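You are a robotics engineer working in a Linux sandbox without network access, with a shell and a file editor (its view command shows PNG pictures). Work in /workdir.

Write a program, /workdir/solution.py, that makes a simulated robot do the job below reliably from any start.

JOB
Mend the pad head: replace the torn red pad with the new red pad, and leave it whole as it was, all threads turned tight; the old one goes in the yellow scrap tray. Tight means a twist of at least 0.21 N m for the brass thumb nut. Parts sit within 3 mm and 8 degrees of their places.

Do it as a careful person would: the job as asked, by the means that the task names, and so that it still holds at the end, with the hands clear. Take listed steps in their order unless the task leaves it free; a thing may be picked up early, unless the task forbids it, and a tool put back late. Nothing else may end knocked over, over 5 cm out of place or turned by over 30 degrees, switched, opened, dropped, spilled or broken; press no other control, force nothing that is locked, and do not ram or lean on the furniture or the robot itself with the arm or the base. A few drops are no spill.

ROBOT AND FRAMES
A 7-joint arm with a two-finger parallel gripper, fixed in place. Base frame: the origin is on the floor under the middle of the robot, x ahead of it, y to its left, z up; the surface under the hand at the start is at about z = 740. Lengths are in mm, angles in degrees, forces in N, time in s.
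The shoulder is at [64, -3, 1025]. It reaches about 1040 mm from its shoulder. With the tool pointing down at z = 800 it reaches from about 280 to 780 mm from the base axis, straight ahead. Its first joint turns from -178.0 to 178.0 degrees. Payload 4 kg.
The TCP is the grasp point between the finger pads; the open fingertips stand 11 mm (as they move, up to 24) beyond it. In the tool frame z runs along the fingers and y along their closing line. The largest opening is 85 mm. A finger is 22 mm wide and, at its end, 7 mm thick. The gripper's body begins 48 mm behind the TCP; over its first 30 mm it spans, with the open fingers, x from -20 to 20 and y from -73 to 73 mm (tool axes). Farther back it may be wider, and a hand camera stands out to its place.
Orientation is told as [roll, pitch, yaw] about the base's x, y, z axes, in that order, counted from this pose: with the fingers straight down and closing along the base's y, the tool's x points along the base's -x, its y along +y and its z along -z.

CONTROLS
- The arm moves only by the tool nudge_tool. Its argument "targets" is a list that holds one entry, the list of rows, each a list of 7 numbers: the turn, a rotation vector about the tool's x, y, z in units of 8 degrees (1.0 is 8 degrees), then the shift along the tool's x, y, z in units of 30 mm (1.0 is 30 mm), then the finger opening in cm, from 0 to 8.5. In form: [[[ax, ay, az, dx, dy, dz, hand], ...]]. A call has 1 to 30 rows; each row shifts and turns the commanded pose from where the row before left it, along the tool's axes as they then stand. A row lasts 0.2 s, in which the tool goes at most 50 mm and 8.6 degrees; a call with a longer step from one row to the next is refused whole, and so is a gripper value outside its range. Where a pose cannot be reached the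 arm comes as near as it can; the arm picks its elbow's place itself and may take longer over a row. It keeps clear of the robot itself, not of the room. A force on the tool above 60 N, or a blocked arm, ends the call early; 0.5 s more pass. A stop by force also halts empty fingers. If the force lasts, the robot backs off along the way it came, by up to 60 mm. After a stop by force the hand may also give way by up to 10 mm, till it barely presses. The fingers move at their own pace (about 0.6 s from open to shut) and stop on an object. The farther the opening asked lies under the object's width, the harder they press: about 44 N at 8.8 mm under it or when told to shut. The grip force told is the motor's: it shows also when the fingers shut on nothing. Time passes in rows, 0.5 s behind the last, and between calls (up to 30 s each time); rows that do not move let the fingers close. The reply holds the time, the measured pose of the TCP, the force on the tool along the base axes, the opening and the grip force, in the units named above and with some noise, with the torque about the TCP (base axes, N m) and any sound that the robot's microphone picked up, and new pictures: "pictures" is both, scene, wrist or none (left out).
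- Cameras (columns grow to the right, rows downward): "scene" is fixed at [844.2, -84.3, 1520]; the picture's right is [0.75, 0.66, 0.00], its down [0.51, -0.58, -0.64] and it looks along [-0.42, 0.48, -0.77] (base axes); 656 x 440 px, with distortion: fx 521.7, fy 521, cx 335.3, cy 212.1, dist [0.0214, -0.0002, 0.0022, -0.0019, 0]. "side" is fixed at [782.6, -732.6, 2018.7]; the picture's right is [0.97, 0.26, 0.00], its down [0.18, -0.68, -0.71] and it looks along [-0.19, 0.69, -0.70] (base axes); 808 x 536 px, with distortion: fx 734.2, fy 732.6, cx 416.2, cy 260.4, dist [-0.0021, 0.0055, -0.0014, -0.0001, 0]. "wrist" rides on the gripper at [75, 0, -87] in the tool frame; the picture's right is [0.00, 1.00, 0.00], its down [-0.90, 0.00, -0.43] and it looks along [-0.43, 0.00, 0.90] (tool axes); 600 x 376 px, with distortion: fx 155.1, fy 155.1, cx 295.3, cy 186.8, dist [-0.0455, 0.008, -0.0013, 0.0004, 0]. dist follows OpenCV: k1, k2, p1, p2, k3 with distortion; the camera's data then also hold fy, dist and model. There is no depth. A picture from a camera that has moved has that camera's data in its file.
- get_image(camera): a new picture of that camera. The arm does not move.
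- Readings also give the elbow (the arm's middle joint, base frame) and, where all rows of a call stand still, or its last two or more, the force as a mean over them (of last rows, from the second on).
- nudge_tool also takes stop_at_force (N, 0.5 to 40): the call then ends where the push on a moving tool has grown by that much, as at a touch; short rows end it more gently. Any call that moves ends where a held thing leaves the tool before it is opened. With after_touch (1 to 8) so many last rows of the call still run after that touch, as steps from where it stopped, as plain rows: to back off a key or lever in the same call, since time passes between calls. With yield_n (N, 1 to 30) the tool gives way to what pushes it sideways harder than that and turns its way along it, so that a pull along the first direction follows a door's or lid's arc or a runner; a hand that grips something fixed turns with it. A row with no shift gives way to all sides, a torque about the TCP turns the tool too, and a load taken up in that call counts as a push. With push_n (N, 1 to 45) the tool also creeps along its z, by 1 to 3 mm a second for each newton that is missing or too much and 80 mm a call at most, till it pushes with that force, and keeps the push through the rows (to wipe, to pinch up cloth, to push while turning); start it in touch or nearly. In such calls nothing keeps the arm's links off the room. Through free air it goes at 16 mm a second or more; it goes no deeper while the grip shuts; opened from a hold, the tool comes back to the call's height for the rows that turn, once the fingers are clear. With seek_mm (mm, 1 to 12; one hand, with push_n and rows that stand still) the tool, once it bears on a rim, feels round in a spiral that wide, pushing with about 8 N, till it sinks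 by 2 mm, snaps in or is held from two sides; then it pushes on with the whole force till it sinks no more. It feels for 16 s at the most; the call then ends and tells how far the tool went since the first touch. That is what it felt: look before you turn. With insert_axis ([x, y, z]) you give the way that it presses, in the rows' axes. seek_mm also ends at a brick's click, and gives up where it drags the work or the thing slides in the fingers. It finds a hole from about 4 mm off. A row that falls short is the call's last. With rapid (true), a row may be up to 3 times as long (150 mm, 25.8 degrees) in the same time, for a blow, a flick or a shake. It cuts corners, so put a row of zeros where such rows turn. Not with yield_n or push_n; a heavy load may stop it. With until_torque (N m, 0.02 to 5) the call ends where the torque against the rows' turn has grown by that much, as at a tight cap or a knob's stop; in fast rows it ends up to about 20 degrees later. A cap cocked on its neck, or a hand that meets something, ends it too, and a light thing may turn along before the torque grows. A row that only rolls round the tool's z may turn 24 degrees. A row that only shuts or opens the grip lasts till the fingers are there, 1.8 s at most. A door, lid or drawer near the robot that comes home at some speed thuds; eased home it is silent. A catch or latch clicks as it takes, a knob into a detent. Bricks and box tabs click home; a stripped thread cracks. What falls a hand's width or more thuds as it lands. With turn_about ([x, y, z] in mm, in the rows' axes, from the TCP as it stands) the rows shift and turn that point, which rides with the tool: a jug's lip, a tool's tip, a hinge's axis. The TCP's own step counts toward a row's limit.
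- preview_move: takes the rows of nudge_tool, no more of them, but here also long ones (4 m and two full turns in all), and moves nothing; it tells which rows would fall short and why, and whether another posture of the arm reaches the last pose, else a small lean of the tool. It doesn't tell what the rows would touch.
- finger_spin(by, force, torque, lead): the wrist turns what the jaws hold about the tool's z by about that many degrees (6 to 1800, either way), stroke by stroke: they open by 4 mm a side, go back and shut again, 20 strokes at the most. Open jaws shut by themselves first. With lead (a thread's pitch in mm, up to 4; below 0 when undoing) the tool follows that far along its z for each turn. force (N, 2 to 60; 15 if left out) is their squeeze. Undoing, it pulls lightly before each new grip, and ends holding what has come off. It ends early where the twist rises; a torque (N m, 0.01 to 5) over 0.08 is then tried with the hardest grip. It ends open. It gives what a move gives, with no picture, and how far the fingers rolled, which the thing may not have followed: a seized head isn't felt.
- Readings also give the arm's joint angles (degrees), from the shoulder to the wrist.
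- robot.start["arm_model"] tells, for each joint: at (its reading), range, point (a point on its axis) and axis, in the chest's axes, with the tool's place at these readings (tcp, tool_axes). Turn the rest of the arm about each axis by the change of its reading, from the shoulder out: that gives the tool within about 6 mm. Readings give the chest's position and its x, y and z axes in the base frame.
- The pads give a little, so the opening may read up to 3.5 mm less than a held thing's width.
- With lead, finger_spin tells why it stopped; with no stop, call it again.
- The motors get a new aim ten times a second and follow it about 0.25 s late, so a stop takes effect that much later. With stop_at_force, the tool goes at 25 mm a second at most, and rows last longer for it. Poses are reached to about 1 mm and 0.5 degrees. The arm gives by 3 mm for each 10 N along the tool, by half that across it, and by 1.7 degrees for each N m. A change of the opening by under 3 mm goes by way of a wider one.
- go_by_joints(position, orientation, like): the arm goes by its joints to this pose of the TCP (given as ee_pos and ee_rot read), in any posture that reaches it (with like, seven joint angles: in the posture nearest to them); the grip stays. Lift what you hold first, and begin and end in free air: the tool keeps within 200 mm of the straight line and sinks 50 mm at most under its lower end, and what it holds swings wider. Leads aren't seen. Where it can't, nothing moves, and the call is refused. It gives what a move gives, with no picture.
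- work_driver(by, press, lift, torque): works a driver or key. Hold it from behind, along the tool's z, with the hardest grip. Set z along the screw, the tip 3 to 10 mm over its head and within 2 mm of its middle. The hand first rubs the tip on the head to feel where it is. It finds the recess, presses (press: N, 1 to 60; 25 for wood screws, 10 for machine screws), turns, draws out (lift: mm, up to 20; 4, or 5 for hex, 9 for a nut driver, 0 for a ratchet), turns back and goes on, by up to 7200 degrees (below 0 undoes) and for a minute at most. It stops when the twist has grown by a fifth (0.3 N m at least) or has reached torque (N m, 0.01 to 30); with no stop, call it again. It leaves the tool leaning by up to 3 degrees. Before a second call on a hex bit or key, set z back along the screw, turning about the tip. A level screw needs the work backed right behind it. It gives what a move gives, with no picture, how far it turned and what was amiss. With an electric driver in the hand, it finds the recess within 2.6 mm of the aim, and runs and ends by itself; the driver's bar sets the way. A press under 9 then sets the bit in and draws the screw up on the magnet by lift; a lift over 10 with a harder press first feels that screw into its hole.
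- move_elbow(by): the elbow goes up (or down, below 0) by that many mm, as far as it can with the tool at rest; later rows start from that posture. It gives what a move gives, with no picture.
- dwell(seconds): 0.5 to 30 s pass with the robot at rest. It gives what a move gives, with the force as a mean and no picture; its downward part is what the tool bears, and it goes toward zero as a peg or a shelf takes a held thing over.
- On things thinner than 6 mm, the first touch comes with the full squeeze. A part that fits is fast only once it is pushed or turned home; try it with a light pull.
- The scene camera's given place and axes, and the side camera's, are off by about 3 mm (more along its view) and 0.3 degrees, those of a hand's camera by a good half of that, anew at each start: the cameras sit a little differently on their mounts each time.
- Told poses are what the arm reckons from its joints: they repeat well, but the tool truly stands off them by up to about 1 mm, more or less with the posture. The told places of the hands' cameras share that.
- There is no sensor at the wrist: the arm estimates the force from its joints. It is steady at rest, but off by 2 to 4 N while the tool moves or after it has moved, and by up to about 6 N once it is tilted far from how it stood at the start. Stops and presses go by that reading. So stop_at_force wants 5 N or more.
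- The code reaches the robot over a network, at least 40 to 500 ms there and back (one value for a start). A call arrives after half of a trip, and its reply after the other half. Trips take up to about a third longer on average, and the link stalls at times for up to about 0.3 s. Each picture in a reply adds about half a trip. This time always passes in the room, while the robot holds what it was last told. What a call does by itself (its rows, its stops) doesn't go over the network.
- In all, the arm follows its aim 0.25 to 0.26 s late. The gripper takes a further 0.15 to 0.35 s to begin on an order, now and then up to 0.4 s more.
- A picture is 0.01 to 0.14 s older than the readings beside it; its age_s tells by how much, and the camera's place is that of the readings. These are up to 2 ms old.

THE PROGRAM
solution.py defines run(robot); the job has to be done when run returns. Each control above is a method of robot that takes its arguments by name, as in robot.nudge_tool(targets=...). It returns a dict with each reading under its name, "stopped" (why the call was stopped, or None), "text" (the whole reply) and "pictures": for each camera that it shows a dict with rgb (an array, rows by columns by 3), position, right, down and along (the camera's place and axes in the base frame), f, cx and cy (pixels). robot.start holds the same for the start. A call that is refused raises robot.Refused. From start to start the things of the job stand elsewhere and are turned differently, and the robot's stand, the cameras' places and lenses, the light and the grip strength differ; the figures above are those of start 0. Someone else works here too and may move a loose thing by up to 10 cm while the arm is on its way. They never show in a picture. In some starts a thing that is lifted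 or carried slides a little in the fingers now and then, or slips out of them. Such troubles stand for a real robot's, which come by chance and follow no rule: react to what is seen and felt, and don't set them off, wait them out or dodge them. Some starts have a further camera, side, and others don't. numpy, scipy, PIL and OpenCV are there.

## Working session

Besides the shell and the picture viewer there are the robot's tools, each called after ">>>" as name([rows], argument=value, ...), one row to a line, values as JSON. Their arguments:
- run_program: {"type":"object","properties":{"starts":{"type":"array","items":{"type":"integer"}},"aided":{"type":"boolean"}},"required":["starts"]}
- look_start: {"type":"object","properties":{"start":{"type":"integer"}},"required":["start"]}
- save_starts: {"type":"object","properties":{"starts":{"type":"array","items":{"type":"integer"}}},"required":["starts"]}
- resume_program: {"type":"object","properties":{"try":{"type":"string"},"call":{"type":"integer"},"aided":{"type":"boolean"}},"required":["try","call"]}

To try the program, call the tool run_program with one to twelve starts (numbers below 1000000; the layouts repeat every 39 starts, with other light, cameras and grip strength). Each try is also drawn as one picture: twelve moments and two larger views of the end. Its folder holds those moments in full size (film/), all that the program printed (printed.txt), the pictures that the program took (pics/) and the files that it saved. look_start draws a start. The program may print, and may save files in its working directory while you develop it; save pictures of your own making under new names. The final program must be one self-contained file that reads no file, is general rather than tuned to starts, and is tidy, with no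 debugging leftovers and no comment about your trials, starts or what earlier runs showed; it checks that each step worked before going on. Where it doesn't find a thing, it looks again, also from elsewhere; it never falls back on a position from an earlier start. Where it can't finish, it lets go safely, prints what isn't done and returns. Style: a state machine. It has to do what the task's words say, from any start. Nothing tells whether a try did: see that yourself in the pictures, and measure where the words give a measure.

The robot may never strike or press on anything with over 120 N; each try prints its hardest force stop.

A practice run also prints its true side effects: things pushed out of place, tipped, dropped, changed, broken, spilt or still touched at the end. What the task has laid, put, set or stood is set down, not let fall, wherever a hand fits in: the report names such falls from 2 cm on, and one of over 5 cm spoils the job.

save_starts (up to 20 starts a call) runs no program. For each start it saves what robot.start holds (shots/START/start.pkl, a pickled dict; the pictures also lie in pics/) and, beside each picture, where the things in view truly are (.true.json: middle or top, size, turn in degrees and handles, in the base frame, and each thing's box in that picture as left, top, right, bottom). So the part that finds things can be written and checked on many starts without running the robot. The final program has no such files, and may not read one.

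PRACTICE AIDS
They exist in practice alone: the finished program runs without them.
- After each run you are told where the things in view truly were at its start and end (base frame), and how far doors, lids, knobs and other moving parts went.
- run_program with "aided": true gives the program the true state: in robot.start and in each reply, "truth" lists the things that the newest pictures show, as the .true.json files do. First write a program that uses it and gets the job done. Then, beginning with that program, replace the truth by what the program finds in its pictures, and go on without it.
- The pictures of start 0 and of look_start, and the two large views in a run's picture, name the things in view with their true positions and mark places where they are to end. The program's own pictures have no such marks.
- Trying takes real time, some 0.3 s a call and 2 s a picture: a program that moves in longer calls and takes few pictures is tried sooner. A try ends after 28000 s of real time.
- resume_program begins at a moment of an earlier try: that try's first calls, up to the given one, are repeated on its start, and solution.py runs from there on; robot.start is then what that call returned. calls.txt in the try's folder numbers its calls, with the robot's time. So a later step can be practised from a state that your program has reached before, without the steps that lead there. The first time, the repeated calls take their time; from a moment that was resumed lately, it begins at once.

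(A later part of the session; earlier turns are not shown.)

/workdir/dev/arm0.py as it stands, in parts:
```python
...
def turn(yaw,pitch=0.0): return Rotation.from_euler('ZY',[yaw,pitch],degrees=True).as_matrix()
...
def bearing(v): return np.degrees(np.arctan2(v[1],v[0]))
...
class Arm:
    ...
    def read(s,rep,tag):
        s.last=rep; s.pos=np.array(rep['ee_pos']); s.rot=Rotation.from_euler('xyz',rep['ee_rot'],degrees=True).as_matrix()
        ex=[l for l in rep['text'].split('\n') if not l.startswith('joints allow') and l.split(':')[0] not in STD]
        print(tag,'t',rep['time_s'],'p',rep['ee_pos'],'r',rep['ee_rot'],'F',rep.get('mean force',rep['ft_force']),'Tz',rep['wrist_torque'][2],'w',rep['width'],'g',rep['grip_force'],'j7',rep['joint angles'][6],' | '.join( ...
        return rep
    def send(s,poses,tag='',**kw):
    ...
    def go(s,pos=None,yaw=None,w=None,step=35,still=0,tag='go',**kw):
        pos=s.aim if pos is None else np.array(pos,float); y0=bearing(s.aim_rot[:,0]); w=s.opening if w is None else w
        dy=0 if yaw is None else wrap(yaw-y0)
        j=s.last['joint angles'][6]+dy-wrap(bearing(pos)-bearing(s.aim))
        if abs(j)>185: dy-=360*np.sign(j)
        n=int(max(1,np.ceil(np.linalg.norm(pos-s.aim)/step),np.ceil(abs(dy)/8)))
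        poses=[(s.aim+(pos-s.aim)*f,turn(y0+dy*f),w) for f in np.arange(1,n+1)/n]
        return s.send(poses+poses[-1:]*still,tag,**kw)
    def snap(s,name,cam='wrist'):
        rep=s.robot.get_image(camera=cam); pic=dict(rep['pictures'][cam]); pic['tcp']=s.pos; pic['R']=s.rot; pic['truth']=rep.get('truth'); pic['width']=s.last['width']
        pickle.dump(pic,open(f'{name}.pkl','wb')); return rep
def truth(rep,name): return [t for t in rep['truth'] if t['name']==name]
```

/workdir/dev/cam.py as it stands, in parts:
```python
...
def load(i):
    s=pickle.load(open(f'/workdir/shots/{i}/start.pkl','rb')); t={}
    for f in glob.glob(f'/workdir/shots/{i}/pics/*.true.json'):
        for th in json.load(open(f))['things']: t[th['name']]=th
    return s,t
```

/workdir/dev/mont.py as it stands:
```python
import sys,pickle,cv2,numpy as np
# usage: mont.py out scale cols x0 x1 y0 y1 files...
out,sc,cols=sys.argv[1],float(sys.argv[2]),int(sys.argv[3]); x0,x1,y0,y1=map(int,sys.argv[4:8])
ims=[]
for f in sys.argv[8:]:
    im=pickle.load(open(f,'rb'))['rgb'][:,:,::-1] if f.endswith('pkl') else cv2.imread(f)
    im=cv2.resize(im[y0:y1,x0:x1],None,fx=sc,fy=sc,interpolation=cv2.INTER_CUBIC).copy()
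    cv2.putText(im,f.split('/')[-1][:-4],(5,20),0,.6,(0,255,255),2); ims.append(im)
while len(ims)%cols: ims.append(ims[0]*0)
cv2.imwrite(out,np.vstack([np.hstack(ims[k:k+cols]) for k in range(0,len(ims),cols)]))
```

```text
go t 72.3 p [638.4, 441.0, 835.4] r [0.4, -0.2, -39.0] F [0.1, -1.3, 0.4] Tz 0.04 w 28.0 g 0.0 j7 102.8 out of reach, approached as far as the arm can: row 1 (row 1: joint 4 at its end (1 is at the shoulder); short by 13.0 mm and 0.0 degrees)
    HELD new red pad [ 24.8  37.8 -74.8] 4.0 0 at [682.0, 455.0, 761.0]
go t 74.0 p [572.8, 430.7, 849.9] r [0.1, -0.1, -45.1] F [0.2, -1.0, -1.0] Tz -0.09 w 28.0 g 0.1 j7 81.3 
    HELD new red pad [ 59.7  94.3 -89.2] 10.1 0 at [682.0, 455.0, 761.0]
go t 76.2 p [632.0, 443.3, 850.0] r [0.3, 0.0, -39.4] F [-0.8, 0.0, 0.1] Tz 0.12 w 28.0 g 0.1 j7 101.5 out of reach, approached as far as the arm can: row 3 (row 3: joint 4 at its end (1 is at the shoulder); short by 23.0 mm and 2.0 degrees)
    HELD new red pad [ 31.2  40.3 -89.2] 4.4 0 at [682.0, 455.0, 761.0]
go t 77.2 p [636.2, 443.6, 843.5] r [0.6, -0.1, -39.5] F [-0.8, -1.2, -0.9] Tz 0.04 w 28.0 g 0.0 j7 102.5 out of reach, approached as far as the arm can: row 1 (row 1: joint 4 at its end (1 is at the shoulder); short by 19.0 mm and 1.0 degrees)
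    HELD new red pad [ 27.9  37.1 -82.9] 4.5 0 at [682.0, 455.0, 761.0]
go t 78.4 p [636.6, 442.2, 839.0] r [0.4, 0.0, -39.5] F [-0.7, -1.0, -0.6] Tz 0.07 w 28.0 g 0.0 j7 102.1 out of reach, approached as far as the arm can: row 2 (row 2: joint 4 at its end (1 is at the shoulder); short by 5.0 mm and 0.0 degrees)
go t 80.0 p [635.6, 441.9, 838.9] r [0.3, 0.0, -39.5] F [0.0, -0.6, 0.0] Tz 0.17 w 60.0 g 0.1 j7 101.6 
go t 80.9 p [635.5, 441.9, 838.9] r [0.3, 0.0, -39.5] F [0.2, -0.4, -0.1] Tz 0.18 w 60.0 g 0.1 j7 101.6 out of reach, approached as far as the arm can: row 1 (row 1: joint 4 at its end (1 is at the shoulder); short by 25.0 mm and 0.0 degrees)

start 10: the program ran to its end; ended at 88 s after 62 calls; force stops 0; side effects: none; picture: runs/007_start10/film.png
truly, at the start (base frame, mm): blue printing pad middle [539.0, 395.0, 783.0], turned -45.0 degrees; new red pad middle [430.0, 594.0, 761.0], turned -21.0 degrees; white printing pad middle [607.0, 327.0, 783.0], turned -45.0 degrees; clamp plate middle [573.0, 361.0, 777.0], turned -45.0 degrees; dust cover middle [573.0, 361.0, 796.0], turned -45.0 degrees; brass thumb nut middle [498.0, 435.0, 788.0], turned -45.0 degrees; brass thumb nut middle [647.0, 287.0, 788.0], turned -45.0 degrees; torn red pad middle [573.0, 361.0, 783.0], turned -45.0 degrees; yellow scrap tray top [704.0, 91.0, 744.0], turned -26.0 degrees; scrap tray middle [704.0, 91.0, 760.0], turned -26.0 degrees
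truly, at the end (base frame, mm): blue printing pad middle [539.0, 395.0, 783.0], turned -45.0 degrees; new red pad middle [430.0, 596.0, 761.0], turned -28.0 degrees; white printing pad middle [607.0, 327.0, 783.0], turned -45.0 degrees; clamp plate middle [573.0, 361.0, 777.0], turned -45.0 degrees; dust cover middle [573.0, 361.0, 796.0], turned -45.0 degrees; brass thumb nut middle [498.0, 435.0, 788.0], turned -45.0 degrees; brass thumb nut middle [647.0, 287.0, 788.0], turned -45.0 degrees; torn red pad middle [573.0, 361.0, 783.0], turned -45.0 degrees; yellow scrap tray top [704.0, 91.0, 744.0], turned -26.0 degrees; pad head middle [573.0, 361.0, 771.0], turned -45.0 degrees; leaflet middle [725.0, 511.0, 873.0], turned -47.0 degrees
95.0, 847.0]
go t 63.7 p [432.1, 593.6, 789.9] r [0.1, 0.0, -21.1] F [-0.7, -0.7, -1.0] Tz 0.14 w 42.0 g 33.2 j7 112.3 
    HELD new red pad [-2.1 -0.4 -3.9] 0.1 0 at [430.0, 594.0, 786.0]
go t 66.1 p [432.0, 594.2, 764.7] r [0.0, 0.0, -21.1] F [0.7, 0.1, 0.7] Tz 0.09 w 42.0 g 33.1 j7 112.2 stopped in row 9: the force on the tool changed by as much as was asked; the commanded pose now lies on the row's line, as far along as the tool got
go t 67.3 p [431.9, 594.2, 764.6] r [0.0, 0.1, -21.1] F [0.8, 0.64, 0.08] Tz 0.05 w 60.0 g 0.0 j7 112.2 
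go t 68.6 p [432.0, 594.0, 850.3] r [0.1, 0.0, -21.1] F [-2.1, 0.3, -0.3] Tz 0.1 w 60.0 g 0.0 j7 110.6 
   PAD [430.0, 595.0, 761.0] -21.0 0
go t 69.8 p [431.7, 595.3, 849.1] r [0.0, 0.0, -21.1] F [-1.4, 0.3, 1.4] Tz 0.13 w 60.0 g 0.2 j7 110.4 
   PAD [430.0, 595.0, 761.0] -21.0
go t 70.8 p [431.7, 595.3, 849.5] r [0.0, 0.0, -21.1] F [-1.48, 0.17, 1.25] Tz 0.15 w 60.0 g 0.1 j7 110.4 
go t 71.8 p [431.9, 595.1, 809.4] r [0.0, 0.0, -21.0] F [0.4, -0.1, 3.0] Tz 0.1 w 60.0 g 0.0 j7 111.7 
go t 73.8 p [431.7, 594.8, 774.0] r [0.0, 0.1, -21.1] F [-1.3, 0.0, 2.3] Tz 0.06 w 60.0 g 0.0 j7 112.0 
go t 75.4 p [431.7, 594.9, 774.7] r [0.0, 0.0, -21.1] F [-1.28, -0.13, 2.34] Tz 0.05 w 34.0 g 29.5 j7 111.9 
    HELD new red pad [ -1.    0.8 -12.7] 0.1 0 at [431.0, 596.0, 762.0]
go t 77.4 p [432.3, 595.0, 850.2] r [0.0, 0.0, -21.1] F [0.1, 0.5, -0.5] Tz 0.07 w 34.0 g 28.9 j7 110.4 
    HELD new red pad [ -1.2  -0.5 -13.2] 0.1 0 at [431.0, 595.0, 837.0]
go t 79.6 p [574.5, 361.4, 849.7] r [0.0, 0.3, -45.3] F [-0.6, -0.1, 1.1] Tz 0.06 w 33.6 g 28.2 j7 118.5 
    HELD new red pad [ -0.7   0.1 -13.7] -6.7 0 at [574.0, 362.0, 836.0]
go t 82.2 p [432.0, 594.5, 850.0] r [0.0, 0.0, -21.4] F [-2.2, -0.5, 0.6] Tz 0.03 w 33.6 g 28.7 j7 110.3 
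    HELD new red pad [ -1.1   0.1 -14. ] -6.6 0 at [431.0, 595.0, 836.0]
go t 83.2 p [431.4, 595.8, 790.7] r [0.1, 0.0, -21.0] F [1.4, 0.2, -0.3] Tz 0.01 w 33.6 g 28.3 j7 111.6 
    HELD new red pad [ -1.4  -0.3 -13.7] -7.0 0 at [430.0, 596.0, 777.0]
go t 85.1 p [431.4, 595.4, 775.1] r [0.0, 0.0, -21.1] F [-1.5, 1.0, -0.2] Tz -0.01 w 33.6 g 28.2 j7 111.9 stopped in row 7: the force on the tool changed by as much as was asked; the commanded pose now lies on the row's line, as far along as the tool got
go t 86.3 p [431.4, 595.5, 775.2] r [0.0, 0.0, -21.1] F [-1.45, 1.23, -0.3] Tz 0.01 w 60.4 g 0.1 j7 111.9 
go t 87.5 p [432.6, 594.6, 849.9] r [0.0, 0.0, -21.1] F [0.1, -0.5, 0.5] Tz 0.14 w 60.4 g 0.0 j7 110.5

start 11: the program ran to its end; ended at 92 s after 61 calls; force stops 0; side effects: none; picture: runs/007_start11/film.png
truly, at the start (base frame, mm): blue printing pad middle [503.0, 430.0, 783.0], turned -45.0 degrees; new red pad middle [603.0, 455.0, 761.0], turned 142.0 degrees; white printing pad middle [571.0, 362.0, 783.0], turned -45.0 degrees; clamp plate middle [537.0, 396.0, 777.0], turned -45.0 degrees; dust cover middle [537.0, 396.0, 796.0], turned -45.0 degrees; brass thumb nut middle [463.0, 470.0, 788.0], turned -45.0 degrees; brass thumb nut middle [612.0, 322.0, 788.0], turned -45.0 degrees; torn red pad middle [537.0, 396.0, 783.0], turned -45.0 degrees; yellow scrap tray top [661.0, 145.0, 744.0], turned -58.0 degrees; pad head middle [537.0, 396.0, 771.0], turned -45.0 degrees
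truly, at the end (base frame, mm): blue printing pad middle [503.0, 430.0, 783.0], turned -45.0 degrees; new red pad middle [603.0, 455.0, 761.0], turned 142.0 degrees; white printing pad middle [571.0, 362.0, 783.0], turned -45.0 degrees; clamp plate middle [537.0, 396.0, 777.0], turned -45.0 degrees; dust cover middle [457.0, 318.0, 756.0], turned -44.0 degrees; brass thumb nut middle [463.0, 470.0, 788.0], turned -45.0 degrees; brass thumb nut middle [611.0, 322.0, 788.0], turned -45.0 degrees; torn red pad middle [537.0, 396.0, 783.0], turned -45.0 degrees; yellow scrap tray top [661.0, 145.0, 744.0], turned -58.0 degrees; pad head middle [537.0, 396.0, 771.0], turned -45.0 degrees; leaflet middle [627.0, 641.0, 873.0], turned -48.0 degrees; scrap tray middle [661.0, 145.0, 760.0], turned -58.0 degrees
.8 p [603.6, 454.8, 789.9] r [-0.2, 0.1, -38.0] F [-0.3, -0.2, 0.1] Tz 0.06 w 36.4 g 0.1 j7 104.0 
    HELD new red pad [ -0.5  -0.1 -28.9] 0.0 0 at [603.0, 455.0, 761.0]
go t 67.0 p [603.9, 455.2, 771.2] r [-0.1, 0.1, -38.0] F [-0.7, -1.4, 2.3] Tz 0.02 w 36.4 g 0.1 j7 104.0 stopped in row 7: the force on the tool changed by as much as was asked; the commanded pose now lies on the row's line, as far along as the tool got
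go t 68.4 p [602.8, 453.8, 769.8] r [-0.4, 0.2, -38.0] F [0.13, -0.19, 1.68] Tz 0.1 w 60.3 g 0.1 j7 104.0 
go t 69.8 p [603.3, 454.4, 849.5] r [-0.1, 0.2, -38.0] F [-1.6, 1.4, -0.4] Tz 0.12 w 60.3 g 0.1 j7 103.5 
   PAD [603.0, 455.0, 761.0] 142.0 0
go t 71.6 p [603.4, 454.6, 849.6] r [-0.1, 0.1, -38.0] F [-1.29, 1.25, 0.65] Tz 0.06 w 60.3 g 0.0 j7 103.5 
   PAD [603.0, 455.0, 761.0] 142.0
go t 73.1 p [603.4, 454.6, 849.7] r [-0.1, 0.1, -38.0] F [-1.08, 1.34, 0.8] Tz 0.06 w 60.3 g 0.1 j7 103.5 
go t 74.4 p [603.1, 455.3, 809.6] r [-0.1, 0.1, -38.0] F [-1.1, 0.3, -1.3] Tz 0.0 w 60.3 g 0.1 j7 103.6 
go t 76.6 p [603.5, 455.1, 774.1] r [-0.1, 0.1, -38.0] F [-1.7, 0.0, -0.3] Tz 0.12 w 60.3 g 0.0 j7 103.7 
go t 78.7 p [603.6, 454.7, 774.6] r [-0.1, 0.1, -38.0] F [-1.54, -0.6, -0.6] Tz 0.07 w 34.1 g 20.0 j7 103.7 
    HELD new red pad [ -0.6  -0.1 -12.6] 0.0 0 at [603.0, 455.0, 762.0]
go t 81.2 p [603.6, 454.9, 849.8] r [-0.2, 0.1, -38.0] F [-0.3, 1.4, -1.8] Tz -0.1 w 34.1 g 19.4 j7 103.2 
    HELD new red pad [ -0.5  -0.2 -12.8] 0.0 0 at [603.0, 455.0, 837.0]
go t 83.0 p [537.3, 395.9, 850.1] r [-0.1, -0.1, -45.0] F [-0.8, -0.3, -1.6] Tz 0.09 w 34.1 g 20.2 j7 98.9 
    HELD new red pad [ -0.3  -0.1 -14.1] 0.0 1 at [537.0, 396.0, 836.0]
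go t 85.2 p [604.3, 454.5, 849.2] r [0.1, 0.1, -38.1] F [-0.7, 0.1, -1.0] Tz 0.14 w 34.1 g 19.6 j7 103.3 
    HELD new red pad [ -0.5   0.2 -13.2] 0.1 1 at [604.0, 455.0, 836.0]
go t 86.4 p [603.3, 454.6, 789.4] r [0.2, 0.1, -38.1] F [0.1, 0.3, -1.5] Tz -0.06 w 34.1 g 19.0 j7 103.6 
    HELD new red pad [ -0.5   0.1 -13.4] 0.1 1 at [603.0, 455.0, 776.0]
go t 88.6 p [603.3, 455.0, 774.8] r [0.2, 0.1, -38.1] F [0.5, -0.4, -0.9] Tz -0.03 w 34.1 g 19.7 j7 103.5 stopped in row 7: the force on the tool changed by as much as was asked; the commanded pose now lies on the row's line, as far along as the tool got
go t 90.1 p [603.3, 455.0, 774.8] r [0.2, 0.1, -38.1] F [0.77, -0.08, -0.75] Tz 0.02 w 60.1 g 0.1 j7 103.5 
go t 91.5 p [603.9, 455.5, 849.7] r [0.2, 0.1, -38.0] F [-0.5, 0.9, -0.9] Tz 0.09 w 60.1 g 0.1 j7 103.1

start 12: the program ran to its end; ended at 96 s after 61 calls; force stops 0; side effects: none; picture: runs/007_start12/film.png
truly, at the start (base frame, mm): blue printing pad middle [433.0, 430.0, 783.0], turned -45.0 degrees; new red pad middle [276.0, 560.0, 761.0], turned -7.0 degrees; white printing pad middle [501.0, 362.0, 783.0], turned -45.0 degrees; clamp plate middle [467.0, 396.0, 777.0], turned -45.0 degrees; dust cover middle [467.0, 396.0, 796.0], turned -45.0 degrees; brass thumb nut middle [392.0, 470.0, 788.0], turned -45.0 degrees; brass thumb nut middle [541.0, 322.0, 788.0], turned -45.0 degrees; torn red pad middle [467.0, 396.0, 783.0], turned -45.0 degrees; yellow scrap tray top [609.0, 207.0, 744.0], turned -62.0 degrees; pad head middle [467.0, 396.0, 771.0], turned -45.0 degrees; leaflet middle [467.0, 624.0, 873.0], turned -46.0 degrees
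truly, at the end (base frame, mm): blue printing pad middle [433.0, 430.0, 783.0], turned -45.0 degrees; new red pad middle [275.0, 559.0, 761.0], turned -15.0 degrees; white printing pad middle [501.0, 362.0, 783.0], turned -45.0 degrees; clamp plate middle [467.0, 396.0, 777.0], turned -45.0 degrees; dust cover middle [467.0, 396.0, 796.0], turned -45.0 degrees; brass thumb nut middle [392.0, 470.0, 788.0], turned -45.0 degrees; brass thumb nut middle [541.0, 322.0, 788.0], turned -45.0 degrees; torn red pad middle [467.0, 396.0, 783.0], turned -45.0 degrees; yellow scrap tray top [609.0, 207.0, 744.0], turned -62.0 degrees; leaflet middle [467.0, 624.0, 873.0], turned -46.0 degrees; pad head middle [467.0, 396.0, 771.0], turned -45.0 degrees
5, 1.3] Tz -0.1 w 42.0 g 22.6 j7 105.6 
    HELD new red pad [-0.3 -0.2 -3.8] 0.0 0 at [276.0, 560.0, 786.0]
go t 69.1 p [276.6, 559.3, 765.5] r [0.0, 0.0, -7.0] F [-0.5, 0.7, 1.1] Tz 0.13 w 42.0 g 22.8 j7 105.4 stopped in row 9: the force on the tool changed by as much as was asked; the commanded pose now lies on the row's line, as far along as the tool got
go t 70.5 p [276.0, 560.3, 765.2] r [0.0, 0.0, -7.0] F [0.75, 1.29, -0.75] Tz 0.17 w 60.5 g 0.1 j7 105.3 
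go t 71.8 p [276.3, 559.1, 849.8] r [0.0, 0.1, -7.0] F [-0.7, 1.2, 0.1] Tz -0.04 w 60.5 g 0.1 j7 104.6 
   PAD [276.0, 560.0, 761.0] -7.0 0
go t 73.4 p [276.5, 559.4, 849.4] r [0.0, 0.0, -7.0] F [0.21, 0.72, 0.28] Tz -0.03 w 60.5 g 0.1 j7 104.6 
   PAD [276.0, 560.0, 761.0] -7.0
go t 74.8 p [276.5, 559.5, 849.5] r [0.0, 0.0, -7.0] F [0.06, 0.82, 0.19] Tz -0.05 w 60.5 g 0.1 j7 104.6 
go t 76.0 p [276.5, 559.8, 809.8] r [0.0, 0.0, -7.0] F [-0.5, 0.3, 0.4] Tz 0.2 w 60.5 g 0.0 j7 105.2 
go t 78.1 p [276.2, 560.1, 774.8] r [0.0, 0.1, -7.0] F [0.0, 1.4, 0.4] Tz 0.19 w 60.5 g 0.1 j7 105.0 
go t 80.4 p [276.0, 560.2, 774.9] r [0.0, 0.0, -7.0] F [-0.33, 1.39, 0.63] Tz 0.22 w 33.9 g 22.1 j7 104.9 
    HELD new red pad [  0.   -0.2 -12.9] 0.0 0 at [276.0, 560.0, 762.0]
go t 82.5 p [276.7, 559.9, 850.1] r [0.0, 0.0, -7.0] F [-0.2, 0.6, -0.3] Tz -0.12 w 33.9 g 22.0 j7 105.1 
    HELD new red pad [ -0.7   0.  -13.1] 0.0 0 at [276.0, 560.0, 837.0]
go t 84.9 p [467.1, 396.7, 850.2] r [0.0, 0.2, -44.6] F [-0.1, 1.4, -0.5] Tz -0.02 w 33.9 g 22.1 j7 97.0 
    HELD new red pad [  0.5  -0.6 -13.2] -0.4 0 at [467.0, 396.0, 837.0]
go t 88.3 p [275.9, 560.1, 849.5] r [-0.2, 0.0, -7.2] F [-0.9, 0.3, 1.3] Tz 0.02 w 28.3 g 0.1 j7 104.8 
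    HELD new red pad [ -0.8  -0.9 -88.5] -7.8 0 at [275.0, 559.0, 761.0]
go t 89.2 p [276.5, 560.9, 850.7] r [-0.1, 0.0, -7.2] F [-0.1, 1.2, -0.9] Tz -0.1 w 28.3 g 0.0 j7 104.6 stopped in row 1: the held thing left the tool; the commanded pose is now the measured one
    HELD new red pad [ -1.3  -1.9 -89.7] -7.8 0 at [275.0, 559.0, 761.0]
go t 93.3 p [275.7, 559.5, 791.9] r [-0.3, 0.0, -7.2] F [-1.1, 0.6, 2.5] Tz 0.03 w 29.1 g 1.5 j7 104.1 stopped in row 17: the force on the tool changed by as much as was asked; the commanded pose now lies on the row's line, as far along as the tool got
go t 94.8 p [275.7, 559.5, 791.9] r [-0.2, 0.0, -7.2] F [-0.8, 0.6, 1.8] Tz 0.03 w 59.9 g 0.0 j7 104.1 
go t 95.9 p [275.7, 558.6, 850.5] r [0.1, -0.1, -7.2] F [-0.3, 2.2, -0.5] Tz 0.03 w 59.9 g 0.1 j7 103.7
```

```bash
cd /workdir; for i in 1 2 3 4 5 6 12; do ls -l --time-style=+%T runs/007_start$i/{v0,p12}.pkl | awk '{printf $6" "}'; echo; done; for i in 4 11; do echo == $i; grep -B1 "HELD dust" runs/007_start$i/printed.txt | grep -v '^--' | sed 's/ r \[[^]]*\]//;s/ Tz [^ ]*//' | cut -c1-150; done; grep -A3 "PAD" runs/007_start11/printed.txt | head -0; grep "HELD new" runs/007_start11/printed.txt | head -4; grep PAD runs/007_start3/printed.txt; for i in 1 2 5 6 7 8; do grep ERR runs/007_start$i/printed.txt | tr '\n' ' '; echo; done; grep -h -i "sound\|thud" runs/007*/printed.txt | cut -c100-
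```

```text
13:51:57 13:50:04 
13:52:15 13:50:50 
13:50:14 13:48:44 
13:52:06 13:50:54 
13:52:12 13:50:52 
13:51:12 13:49:41 
13:50:32 13:48:50 
== 4
go t 26.0 p [430.5, 502.0, 812.3] F [0.58, 0.21, -0.15] w 56.0 g 21.4 j7 84.6 
    HELD dust cover [  0.4   0.3 -16.3] 0.1 0 at [431.0, 502.0, 796.0]
go t 28.2 p [431.2, 502.1, 850.2] F [-0.8, -0.4, -1.3] w 50.0 g 0.1 j7 85.1 stopped in row 4: the held thing left the tool; the commanded pose is now 
    HELD dust cover [ -0.1   2.4 -52.2] -0.9 3 at [433.0, 504.0, 798.0]
go t 29.7 p [338.9, 410.0, 850.6] F [0.0, 0.0, -1.0] w 50.0 g 0.0 j7 83.0 
    HELD dust cover [ -0.2 132.7 -53.3] -0.9 3 at [433.0, 504.0, 798.0]
go t 31.5 p [197.3, 551.3, 849.2] F [1.2, -1.5, 1.0] w 50.0 g 0.1 j7 62.4 
    HELD dust cover [199.7 133.4 -52.4] -0.9 3 at [433.0, 504.0, 798.0]
go t 33.5 p [430.4, 502.0, 849.7] F [-0.8, 0.3, -0.3] w 50.0 g 0.1 j7 85.1 
    HELD dust cover [  0.5   3.2 -51.7] -1.0 3 at [433.0, 504.0, 798.0]
go t 35.5 p [430.6, 501.7, 869.4] F [-0.6, -0.1, -0.9] w 75.2 g 0.1 j7 84.7 
    HELD dust cover [  0.1   3.1 -71.4] -0.9 3 at [433.0, 504.0, 798.0]
== 11
go t 31.7 p [536.7, 396.1, 812.0] F [1.03, -0.72, 0.55] w 55.9 g 20.0 j7 101.5 
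    HELD dust cover [  0.3   0.1 -16. ] 0.1 0 at [537.0, 396.0, 796.0]
go t 33.8 p [536.9, 395.9, 848.5] F [0.7, -0.4, 0.1] w 55.9 g 20.1 j7 101.7 
    HELD dust cover [ -0.    0.1 -15.5] 0.1 0 at [537.0, 396.0, 833.0]
go t 35.6 p [444.6, 303.7, 848.9] F [-0.1, 1.4, -0.4] w 55.9 g 20.1 j7 104.1 
    HELD dust cover [  0.    0.5 -15.9] 0.1 0 at [445.0, 304.0, 833.0]
go t 38.2 p [303.7, 446.2, 849.3] F [0.8, 0.1, -1.3] w 55.9 g 20.4 j7 82.1 
    HELD dust cover [  0.4   0.  -16.3] 0.0 0 at [304.0, 446.0, 833.0]
go t 40.4 p [537.0, 395.9, 848.6] F [-0.1, 2.2, -2.9] w 55.9 g 19.9 j7 102.0 
    HELD dust cover [  0.    0.1 -15.6] 0.0 0 at [537.0, 396.0, 833.0]
go t 45.1 p [537.6, 396.4, 811.9] F [-1.6, 0.4, -0.9] w 55.9 g 20.6 j7 101.8 stopped in row 7: the force on the tool changed by as much as was asked; 
    HELD dust cover [  0.5   0.  -15.9] 0.0 0 at [538.0, 396.0, 796.0]
go t 47.7 p [537.6, 395.3, 870.6] F [0.1, 0.3, -0.8] w 75.1 g 0.0 j7 101.0 
    HELD dust cover [ -0.3   0.8 -74.6] 0.0 0 at [538.0, 396.0, 796.0]
    HELD new red pad [ -0.5  -1.  -22.7] 0.1 0 at [603.0, 455.0, 761.0]
    HELD new red pad [ -0.7  -0.2 -88.7] 0.1 0 at [603.0, 455.0, 761.0]
    HELD new red pad [  4.4  88.6 -88.8] 7.1 0 at [603.0, 455.0, 761.0]
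    HELD new red pad [ -0.7   0.5 -88.9] 0.0 0 at [603.0, 455.0, 761.0]
   PAD [324.0, 672.0, 761.0] 96.0 0
   PAD [324.0, 672.0, 761.0] 96.0
   PAD [324.0, 671.0, 761.0] 96.0 0
   PAD [300.0, 738.0, 761.0] 84.0
   ERR [ 0.2  0.1 -0.6]    ERR [ 0.1  0.2 -0.6]    ERR [-0.2 -0.7  0.4]    ERR [-0.1  0.1  0.4] 
   ERR [-0.1 -0.2 -0.7]    ERR [ 0.  -0.2  0.6]    ERR [-0.1 -0.2  0.5]    ERR [ 0.4  0.8 -0.5] 
   ERR [ 0.9  0.4 -1.1]    ERR [-0.1  0.   0.2]    ERR [-0.1  0.   0.1]    ERR [-0.1  0.   0.1] 
   ERR [ 0.1  0.4 -0.3]    ERR [ 0.   0.3 -0.6]    ERR [ 1.  -0.5  0.6]    ERR [-1.  -0.4  0.2] 
   ERR [ 0.5 -0.8 -0.8]    ERR [0.1 0.7 0.7]    ERR [-0.5 -0.2 -0.4]    ERR [1.1 0.  0.4] 
   ERR [ 0.2  0.  -0.5]    ERR [0.1 0.  0. ]    ERR [ 0.1 -0.1 -0.1]    ERR [ 0.1 -0.1 -0.1] 
```

```bash
cd /workdir; grep -A12 -m1 "PAD" runs/007_start11/printed.txt | sed 's/ r \[[^]]*\]//;s/ Tz [^ ]*//' | cut -c1-170; python3 - <<'E'
import pickle
for n in ['c3','s0','p00','p01','p02']:
    p=pickle.load(open(f'/workdir/runs/007_start11/{n}.pkl','rb')); print(n,[(t['centre'],t['yaw'],t['tilt']) for t in p['truth'] if t['name']=='dust cover'])
E
cd runs/007_start11; python3 ../../dev/mont.py ../../pics/z.jpg 1.2 4 130 460 0 330 c3.pkl p00.pkl p01.pkl p02.pkl
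```

```text
   PAD [603.0, 455.0, 761.0] 142.0 0
go t 50.3 p [603.3, 454.6, 849.4] F [-0.4, 0.8, 0.3] w 60.3 g 0.1 j7 104.3 
   PAD [603.0, 455.0, 761.0] 142.0
go t 51.8 p [603.3, 454.6, 849.9] F [-0.42, 0.71, 0.39] w 60.3 g 0.0 j7 104.3 
go t 53.0 p [603.8, 454.9, 809.4] F [-1.0, 1.0, 0.3] w 60.3 g 0.1 j7 104.6 
go t 55.7 p [603.9, 455.1, 783.7] F [1.3, 1.0, 1.3] w 60.3 g 1.9 j7 104.6 stopped in row 9: the force on the tool changed by as much as was asked; the commanded pose now 
go t 57.5 p [604.1, 455.4, 783.7] F [1.4, 0.62, 0.72] w 36.4 g 0.1 j7 104.7 
    HELD new red pad [ -0.5  -1.  -22.7] 0.1 0 at [603.0, 455.0, 761.0]
go t 59.8 p [603.8, 454.4, 849.7] F [1.1, 0.2, -1.7] w 36.4 g 0.1 j7 104.0 
    HELD new red pad [ -0.7  -0.2 -88.7] 0.1 0 at [603.0, 455.0, 761.0]
go t 61.5 p [537.2, 395.9, 850.1] F [-0.1, 1.1, -0.5] w 36.4 g 0.0 j7 99.6 
    HELD new red pad [  4.4  88.6 -88.8] 7.1 0 at [603.0, 455.0, 761.0]
go t 63.5 p [603.7, 454.2, 849.9] F [-0.8, -1.3, -0.7] w 36.4 g 0.1 j7 103.7 
c3 [([538.0, 396.0, 796.0], -45.0, 0)]
s0 [([538.0, 396.0, 796.0], -45.0, 0)]
p00 [([538.0, 396.0, 796.0], -45.0, 0)]
p01 [([538.0, 396.0, 796.0], -45.0, 0)]
p02 [([538.0, 396.0, 796.0], -45.0, 0)]
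```

View /workdir/pics/z.jpg

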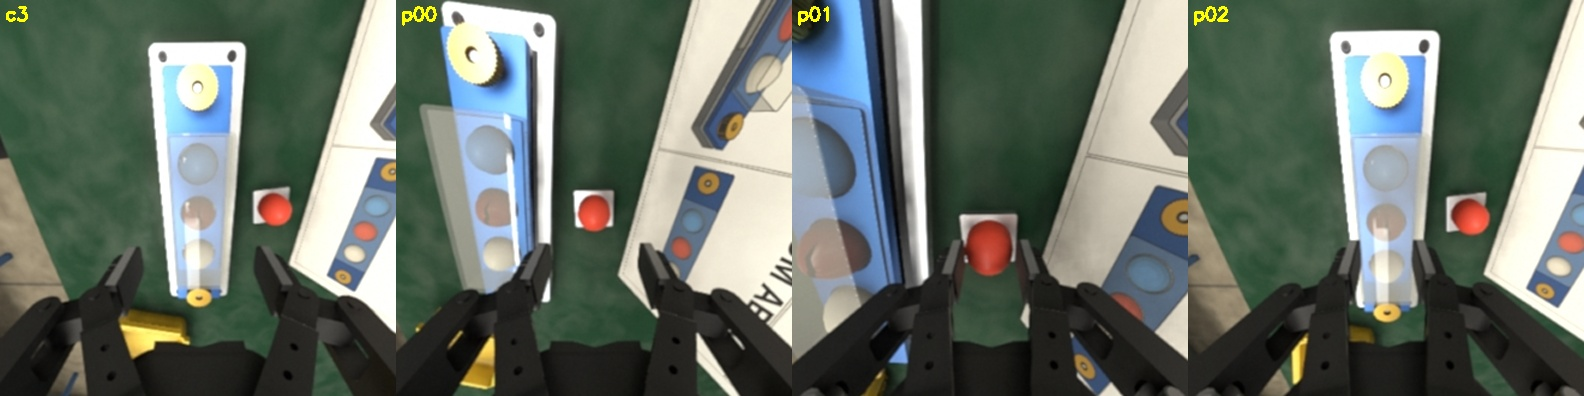

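```bash
cd /workdir; python3 -c "import mujoco" 2>&1 | tail -1
cat > dev/e6.py <<'E'
def run(robot):
    import sys; sys.stdout=open('log.txt','w',buffering=1)
    a=Arm(robot); a.opening=26; S=np.array([392.4,541.5,0]); a.aim_rot=turn(27)
    def nut(n): print('   NUT',[(t['centre'],t['yaw'],t['tilt']) for t in truth(a.snap(n),'brass thumb nut')][0])
    def spin(deg,dz,w,rate=24,first=1,**k):
        n=int(np.ceil(abs(deg)/rate)); y=bearing(a.aim_rot[:,0]); p=a.aim.copy()
        return a.send([(p,a.aim_rot,w)]*first+[(p+UP*dz*f,turn(y+deg*f),w) for f in np.arange(1,n+1)/n],f'spin{deg}',**k)
    for off in (0,1,1.6,2.2,3):
        a.go(S+[off,0,826],still=1); a.go(S+[off,0,810],step=2,stop_at_force=5,tag=f'touch{off}'); a.go(S+[off,0,826],step=5)
    a.go(S+[3,0,810],step=2,stop_at_force=5,tag='touch')
    a.read(robot.nudge_tool(targets=[[[0,0,0,0,0,0,2.6]]*3],push_n=8,seek_mm=5),'seek'); a.aim=a.pos.copy(); nut('n0')
    a.go(S+[0,0,826],step=4,still=1); a.go(S+[0,0,810],step=2,stop_at_force=5,tag='touch'); nut('n1')
    a.go(w=40); nut('n2'); a.go(w=24); a.go(a.aim-1.5*UP)
    for k in range(10):
        r=spin(-270,-0.94,24,until_torque=0.2) if k>=6 else spin(-270,-0.94,24)
        if r['stopped']: break
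        if k==0: a.go(a.aim+3.5*UP,still=2,tag='pull'); nut('n3'); a.go(a.aim-2*UP)
        spin(270,0,39)
    nut('n4'); a.aim_rot=turn(bearing(a.aim_rot[:,0]))
    a.read(robot.dwell(seconds=1),'dwell'); a.go(w=40,still=2)
    a.read(robot.finger_spin(by=180,force=20,torque=0.4,lead=1.25),'fspin'); nut('n5')
    a.aim=a.pos.copy(); a.aim_rot=turn(bearing(a.rot[:,0]))
    a.go(w=15,still=2)
    for k in range(10): spin(0.7,0,15,first=0)
    for k in range(24): spin(-0.7,0,15,first=0)
    a.go(w=40,still=2)
E
cat dev/arm0.py dev/e6.py > solution.py
```

```text
(no output)
```

>>> resume_program(try="005_start0", call=58, aided=true)

```text
start 0: the program ran to its end; ended at 342 s after 86 calls; force stops 0; side effects: none; picture: runs/008_start0/film.png
truly, at the start (base frame, mm): blue printing pad middle [433.0, 501.0, 783.0], turned -45.0 degrees; new red pad middle [312.0, 651.0, 761.0], turned -171.0 degrees; white printing pad middle [500.0, 433.0, 783.0], turned -45.0 degrees; clamp plate middle [467.0, 467.0, 777.0], turned -45.0 degrees; dust cover middle [467.0, 467.0, 796.0], turned -45.0 degrees; brass thumb nut middle [392.0, 541.0, 788.0], turned -45.0 degrees; brass thumb nut middle [541.0, 393.0, 788.0], turned -45.0 degrees; torn red pad middle [467.0, 467.0, 783.0], turned -45.0 degrees; yellow scrap tray top [620.0, 212.0, 744.0], turned -23.0 degrees; pad head middle [467.0, 467.0, 771.0], turned -45.0 degrees
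truly, at the end (base frame, mm): blue printing pad middle [432.0, 501.0, 783.0], turned -45.0 degrees; new red pad middle [312.0, 651.0, 761.0], turned -171.0 degrees; white printing pad middle [500.0, 433.0, 783.0], turned -45.0 degrees; clamp plate middle [466.0, 467.0, 777.0], turned -45.0 degrees; dust cover middle [233.0, 517.0, 756.0], turned -45.0 degrees; brass thumb nut middle [392.0, 542.0, 788.0], turned 48.0 degrees; brass thumb nut middle [541.0, 393.0, 788.0], turned -45.0 degrees; torn red pad middle [466.0, 467.0, 783.0], turned -45.0 degrees; yellow scrap tray top [620.0, 212.0, 744.0], turned -23.0 degrees; pad head middle [466.0, 467.0, 771.0], turned -45.0 degrees; leaflet middle [601.0, 743.0, 873.0], turned -35.0 degrees; scrap tray middle [620.0, 212.0, 760.0], turned -23.0 degrees
```

```bash
cd /workdir; cat $(ls -d runs/* | tail -1)/log.txt | sed 's/the force on the tool changed by as much as was asked; the commanded pose now lies on the row.s line, as far along as the tool got//; s/ j7 [^ ]*//' | awk '/^spin-?0.7/{print $1,$11,$17,$19,$21,$22,$23,$24,$25; next} !/^go.*82[56]\.[0-9]\]/ && !/^spin270/{print}'
```

```text
start t 159.2 p [392.5, 541.6, 824.7] r [-0.2, 0.1, 27.1] F [0.4, -0.4, -0.8] Tz -0.11 w 28.7 g 11.5 
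touch0 t 162.3 p [392.2, 541.7, 816.1] r [-0.2, 0.1, 27.2] F [-0.3, 0.6, 0.6] Tz 0.05 w 28.7 g 11.0 stopped in row 6: 
touch1 t 166.4 p [392.9, 541.7, 820.9] r [-0.2, 0.1, 27.1] F [-0.6, -1.2, -0.2] Tz 0.01 w 28.7 g 11.0 stopped in row 5: 
touch1.6 t 170.5 p [393.2, 541.7, 820.6] r [-0.1, 0.0, 27.2] F [-2.0, -1.4, 0.0] Tz -0.14 w 28.7 g 10.9 stopped in row 6: 
touch2.2 t 174.5 p [394.2, 541.8, 820.8] r [-0.2, 0.1, 27.1] F [-1.3, -0.8, 1.1] Tz -0.06 w 28.7 g 10.8 stopped in row 5: 
touch3 t 178.7 p [394.0, 541.6, 820.4] r [-0.2, 0.1, 27.2] F [-1.1, -2.8, -0.3] Tz 0.0 w 28.7 g 11.1 stopped in row 6: 
touch t 181.7 p [394.2, 541.7, 820.2] r [-0.2, 0.1, 27.2] F [-0.4, 0.0, 1.4] Tz 0.03 w 28.7 g 10.7 stopped in row 6: 
seek t 189.7 p [393.7, 541.9, 811.2] r [-0.1, -0.3, 26.9] F [0.37, -0.69, 5.74] Tz 0.09 w 28.7 g 9.5 the tool went since the first touch: [0.0, 0.0, -5.3] | stopped in row 3: it sank and bears again, or is held from two sides; the commanded pose is now the measured one
   NUT ([393.0, 541.0, 796.0], 72.0, 0)
touch t 194.4 p [393.2, 541.4, 811.7] r [-0.1, -0.3, 26.9] F [-1.1, -1.6, 0.3] Tz 0.02 w 28.7 g 10.3 stopped in row 8: 
   NUT ([392.0, 541.0, 796.0], 72.0, 0)
go t 195.9 p [392.2, 542.1, 811.6] r [-0.1, -0.3, 26.9] F [-1.37, -1.1, -0.38] Tz -0.03 w 40.3 g 0.0 
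   NUT ([392.0, 541.0, 796.0], 72.0, 0)
go t 197.6 p [392.7, 541.6, 811.8] r [-0.2, -0.3, 26.9] F [-1.16, -1.2, 0.08] Tz 0.01 w 28.7 g 21.3 
go t 198.5 p [392.7, 541.6, 811.8] r [-0.2, -0.3, 26.9] F [-1.2, -2.4, 4.1] Tz 0.0 w 28.7 g 20.9 
spin-270 t 203.4 p [391.9, 542.3, 810.7] r [-0.1, 0.0, 117.1] F [-1.0, -1.4, 4.1] Tz -0.03 w 28.7 g 21.7 
pull t 204.7 p [391.9, 542.3, 810.7] r [-0.1, 0.1, 117.1] F [-1.07, 1.04, 1.06] Tz -0.03 w 28.7 g 21.0 
   NUT ([392.0, 541.0, 795.0], 162.0, 0)
go t 206.0 p [391.9, 542.3, 810.7] r [-0.1, 0.1, 117.1] F [-2.7, 0.9, 0.9] Tz -0.03 w 28.7 g 20.9 
spin-270 t 217.1 p [392.2, 541.6, 809.5] r [-0.1, 0.1, 116.8] F [1.3, -2.2, 0.3] Tz -0.04 w 28.7 g 21.3 
spin-270 t 227.9 p [392.2, 541.9, 808.3] r [-0.1, 0.1, 116.8] F [0.1, -1.9, 0.2] Tz -0.06 w 28.7 g 21.3 
spin-270 t 238.2 p [392.2, 541.7, 807.4] r [-0.1, 0.2, 116.9] F [0.5, -0.8, 1.4] Tz 0.03 w 28.7 g 21.5 
spin-270 t 248.9 p [392.1, 542.0, 805.8] r [-0.1, 0.1, 116.9] F [0.9, -1.6, 0.9] Tz -0.09 w 28.7 g 21.3 
spin-270 t 259.4 p [392.2, 541.7, 804.5] r [-0.1, 0.1, 116.8] F [0.9, -0.6, -0.6] Tz -0.14 w 28.7 g 21.4 
spin-270 t 271.4 p [392.3, 541.6, 803.6] r [0.0, -0.1, 116.9] F [-3.0, -2.4, -0.3] Tz -0.08 w 28.7 g 21.5 
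spin-270 t 282.1 p [392.1, 541.8, 803.6] r [-0.1, 0.0, 116.6] F [-2.2, -3.4, 2.6] Tz 0.01 w 28.7 g 21.2 
spin-270 t 289.7 p [390.3, 541.4, 803.7] r [-0.1, -0.2, 9.8] F [-1.1, -2.3, 0.7] Tz -0.1 w 28.7 g 22.3 stopped in row 3: the torque grew by the amount asked; the commanded pose is now the measured one
   NUT ([392.0, 542.0, 788.0], 54.0, 0)
dwell t 291.8 p [390.3, 541.5, 803.7] r [-0.2, -0.1, 10.0] F [-2.11, -2.7, 1.93] Tz -0.02 w 28.7 g 21.5 
go t 294.1 p [394.5, 541.8, 804.1] r [0.2, -0.5, 9.9] F [-0.59, -0.91, 0.98] Tz 0.05 w 40.3 g 0.1 
fspin t 305.8 p [393.6, 541.7, 803.6] r [0.1, -0.6, 3.3] F [0.13, -1.23, -0.27] Tz -0.05 w 44.1 g 0.0 fingers rolled: 1.0 | strokes: 2 | stopped: the twist at the wrist rose to the torque asked for
   NUT ([392.0, 542.0, 788.0], 48.0, 0)
go t 308.1 p [393.7, 541.7, 803.8] r [0.0, -0.6, 3.2] F [0.28, -1.25, 0.36] Tz -0.04 w 28.7 g 43.4 
spin0.7 3.4] -0.15 28.7 44.2    
spin0.7 3.9] -0.39 28.7 43.5    
spin0.7 4.5] -0.44 28.7 43.8    
spin0.7 5.1] -0.4 29.3 43.8    
spin0.7 6.1] -0.48 29.3 43.6    
spin0.7 6.8] -0.49 29.3 43.8    
spin0.7 7.4] -0.27 29.3 43.1    
spin0.7 8.1] -0.49 29.3 43.4    
spin0.7 9.0] -0.43 29.3 43.5    
spin0.7 9.5] -0.39 29.3 43.6    
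spin-0.7 9.6] -0.05 29.3 43.9    
spin-0.7 9.2] 0.05 29.3 44.2    
spin-0.7 8.5] 0.11 28.7 43.7    
spin-0.7 7.8] 0.05 28.7 44.2    
spin-0.7 7.2] 0.23 28.7 44.1    
spin-0.7 6.7] 0.31 28.7 43.7    
spin-0.7 6.0] 0.29 28.7 43.5    
spin-0.7 5.5] 0.35 28.7 44.3    
spin-0.7 4.7] 0.43 29.3 44.0    
spin-0.7 4.3] 0.47 29.3 44.1    
spin-0.7 3.6] 0.35 29.3 44.2    
spin-0.7 2.9] 0.5 29.3 44.7    
spin-0.7 2.3] 0.46 29.3 43.6    
spin-0.7 1.4] 0.46 29.3 43.6    
spin-0.7 0.8] 0.55 29.3 44.0    
spin-0.7 0.2] 0.53 29.3 43.6    
spin-0.7 -0.6] 0.33 29.3 43.9    
spin-0.7 -1.3] 0.5 29.3 44.0    
spin-0.7 -1.9] 0.46 29.6 44.1    
spin-0.7 -2.8] 0.49 29.6 43.8    
spin-0.7 -3.5] 0.5 29.6 43.7    
spin-0.7 -4.2] 0.46 29.6 43.3    
spin-0.7 -4.9] 0.35 29.6 44.1    
spin-0.7 -5.7] 0.34 29.6 44.4    
go t 341.4 p [393.3, 541.5, 803.7] r [0.0, -0.6, -6.7] F [0.27, 0.69, 0.56] Tz -0.03 w 40.3 g 0.0 
```

```bash
cd /workdir
python3 dev/mont.py pics/z.jpg 1.1 4 100 500 0 330 $(for i in 1 2 3 4 5 6 7 8 9 10 11 12; do echo runs/007_start$i/v$((i%2*3)).pkl; done)
```

```text
(no output)
```

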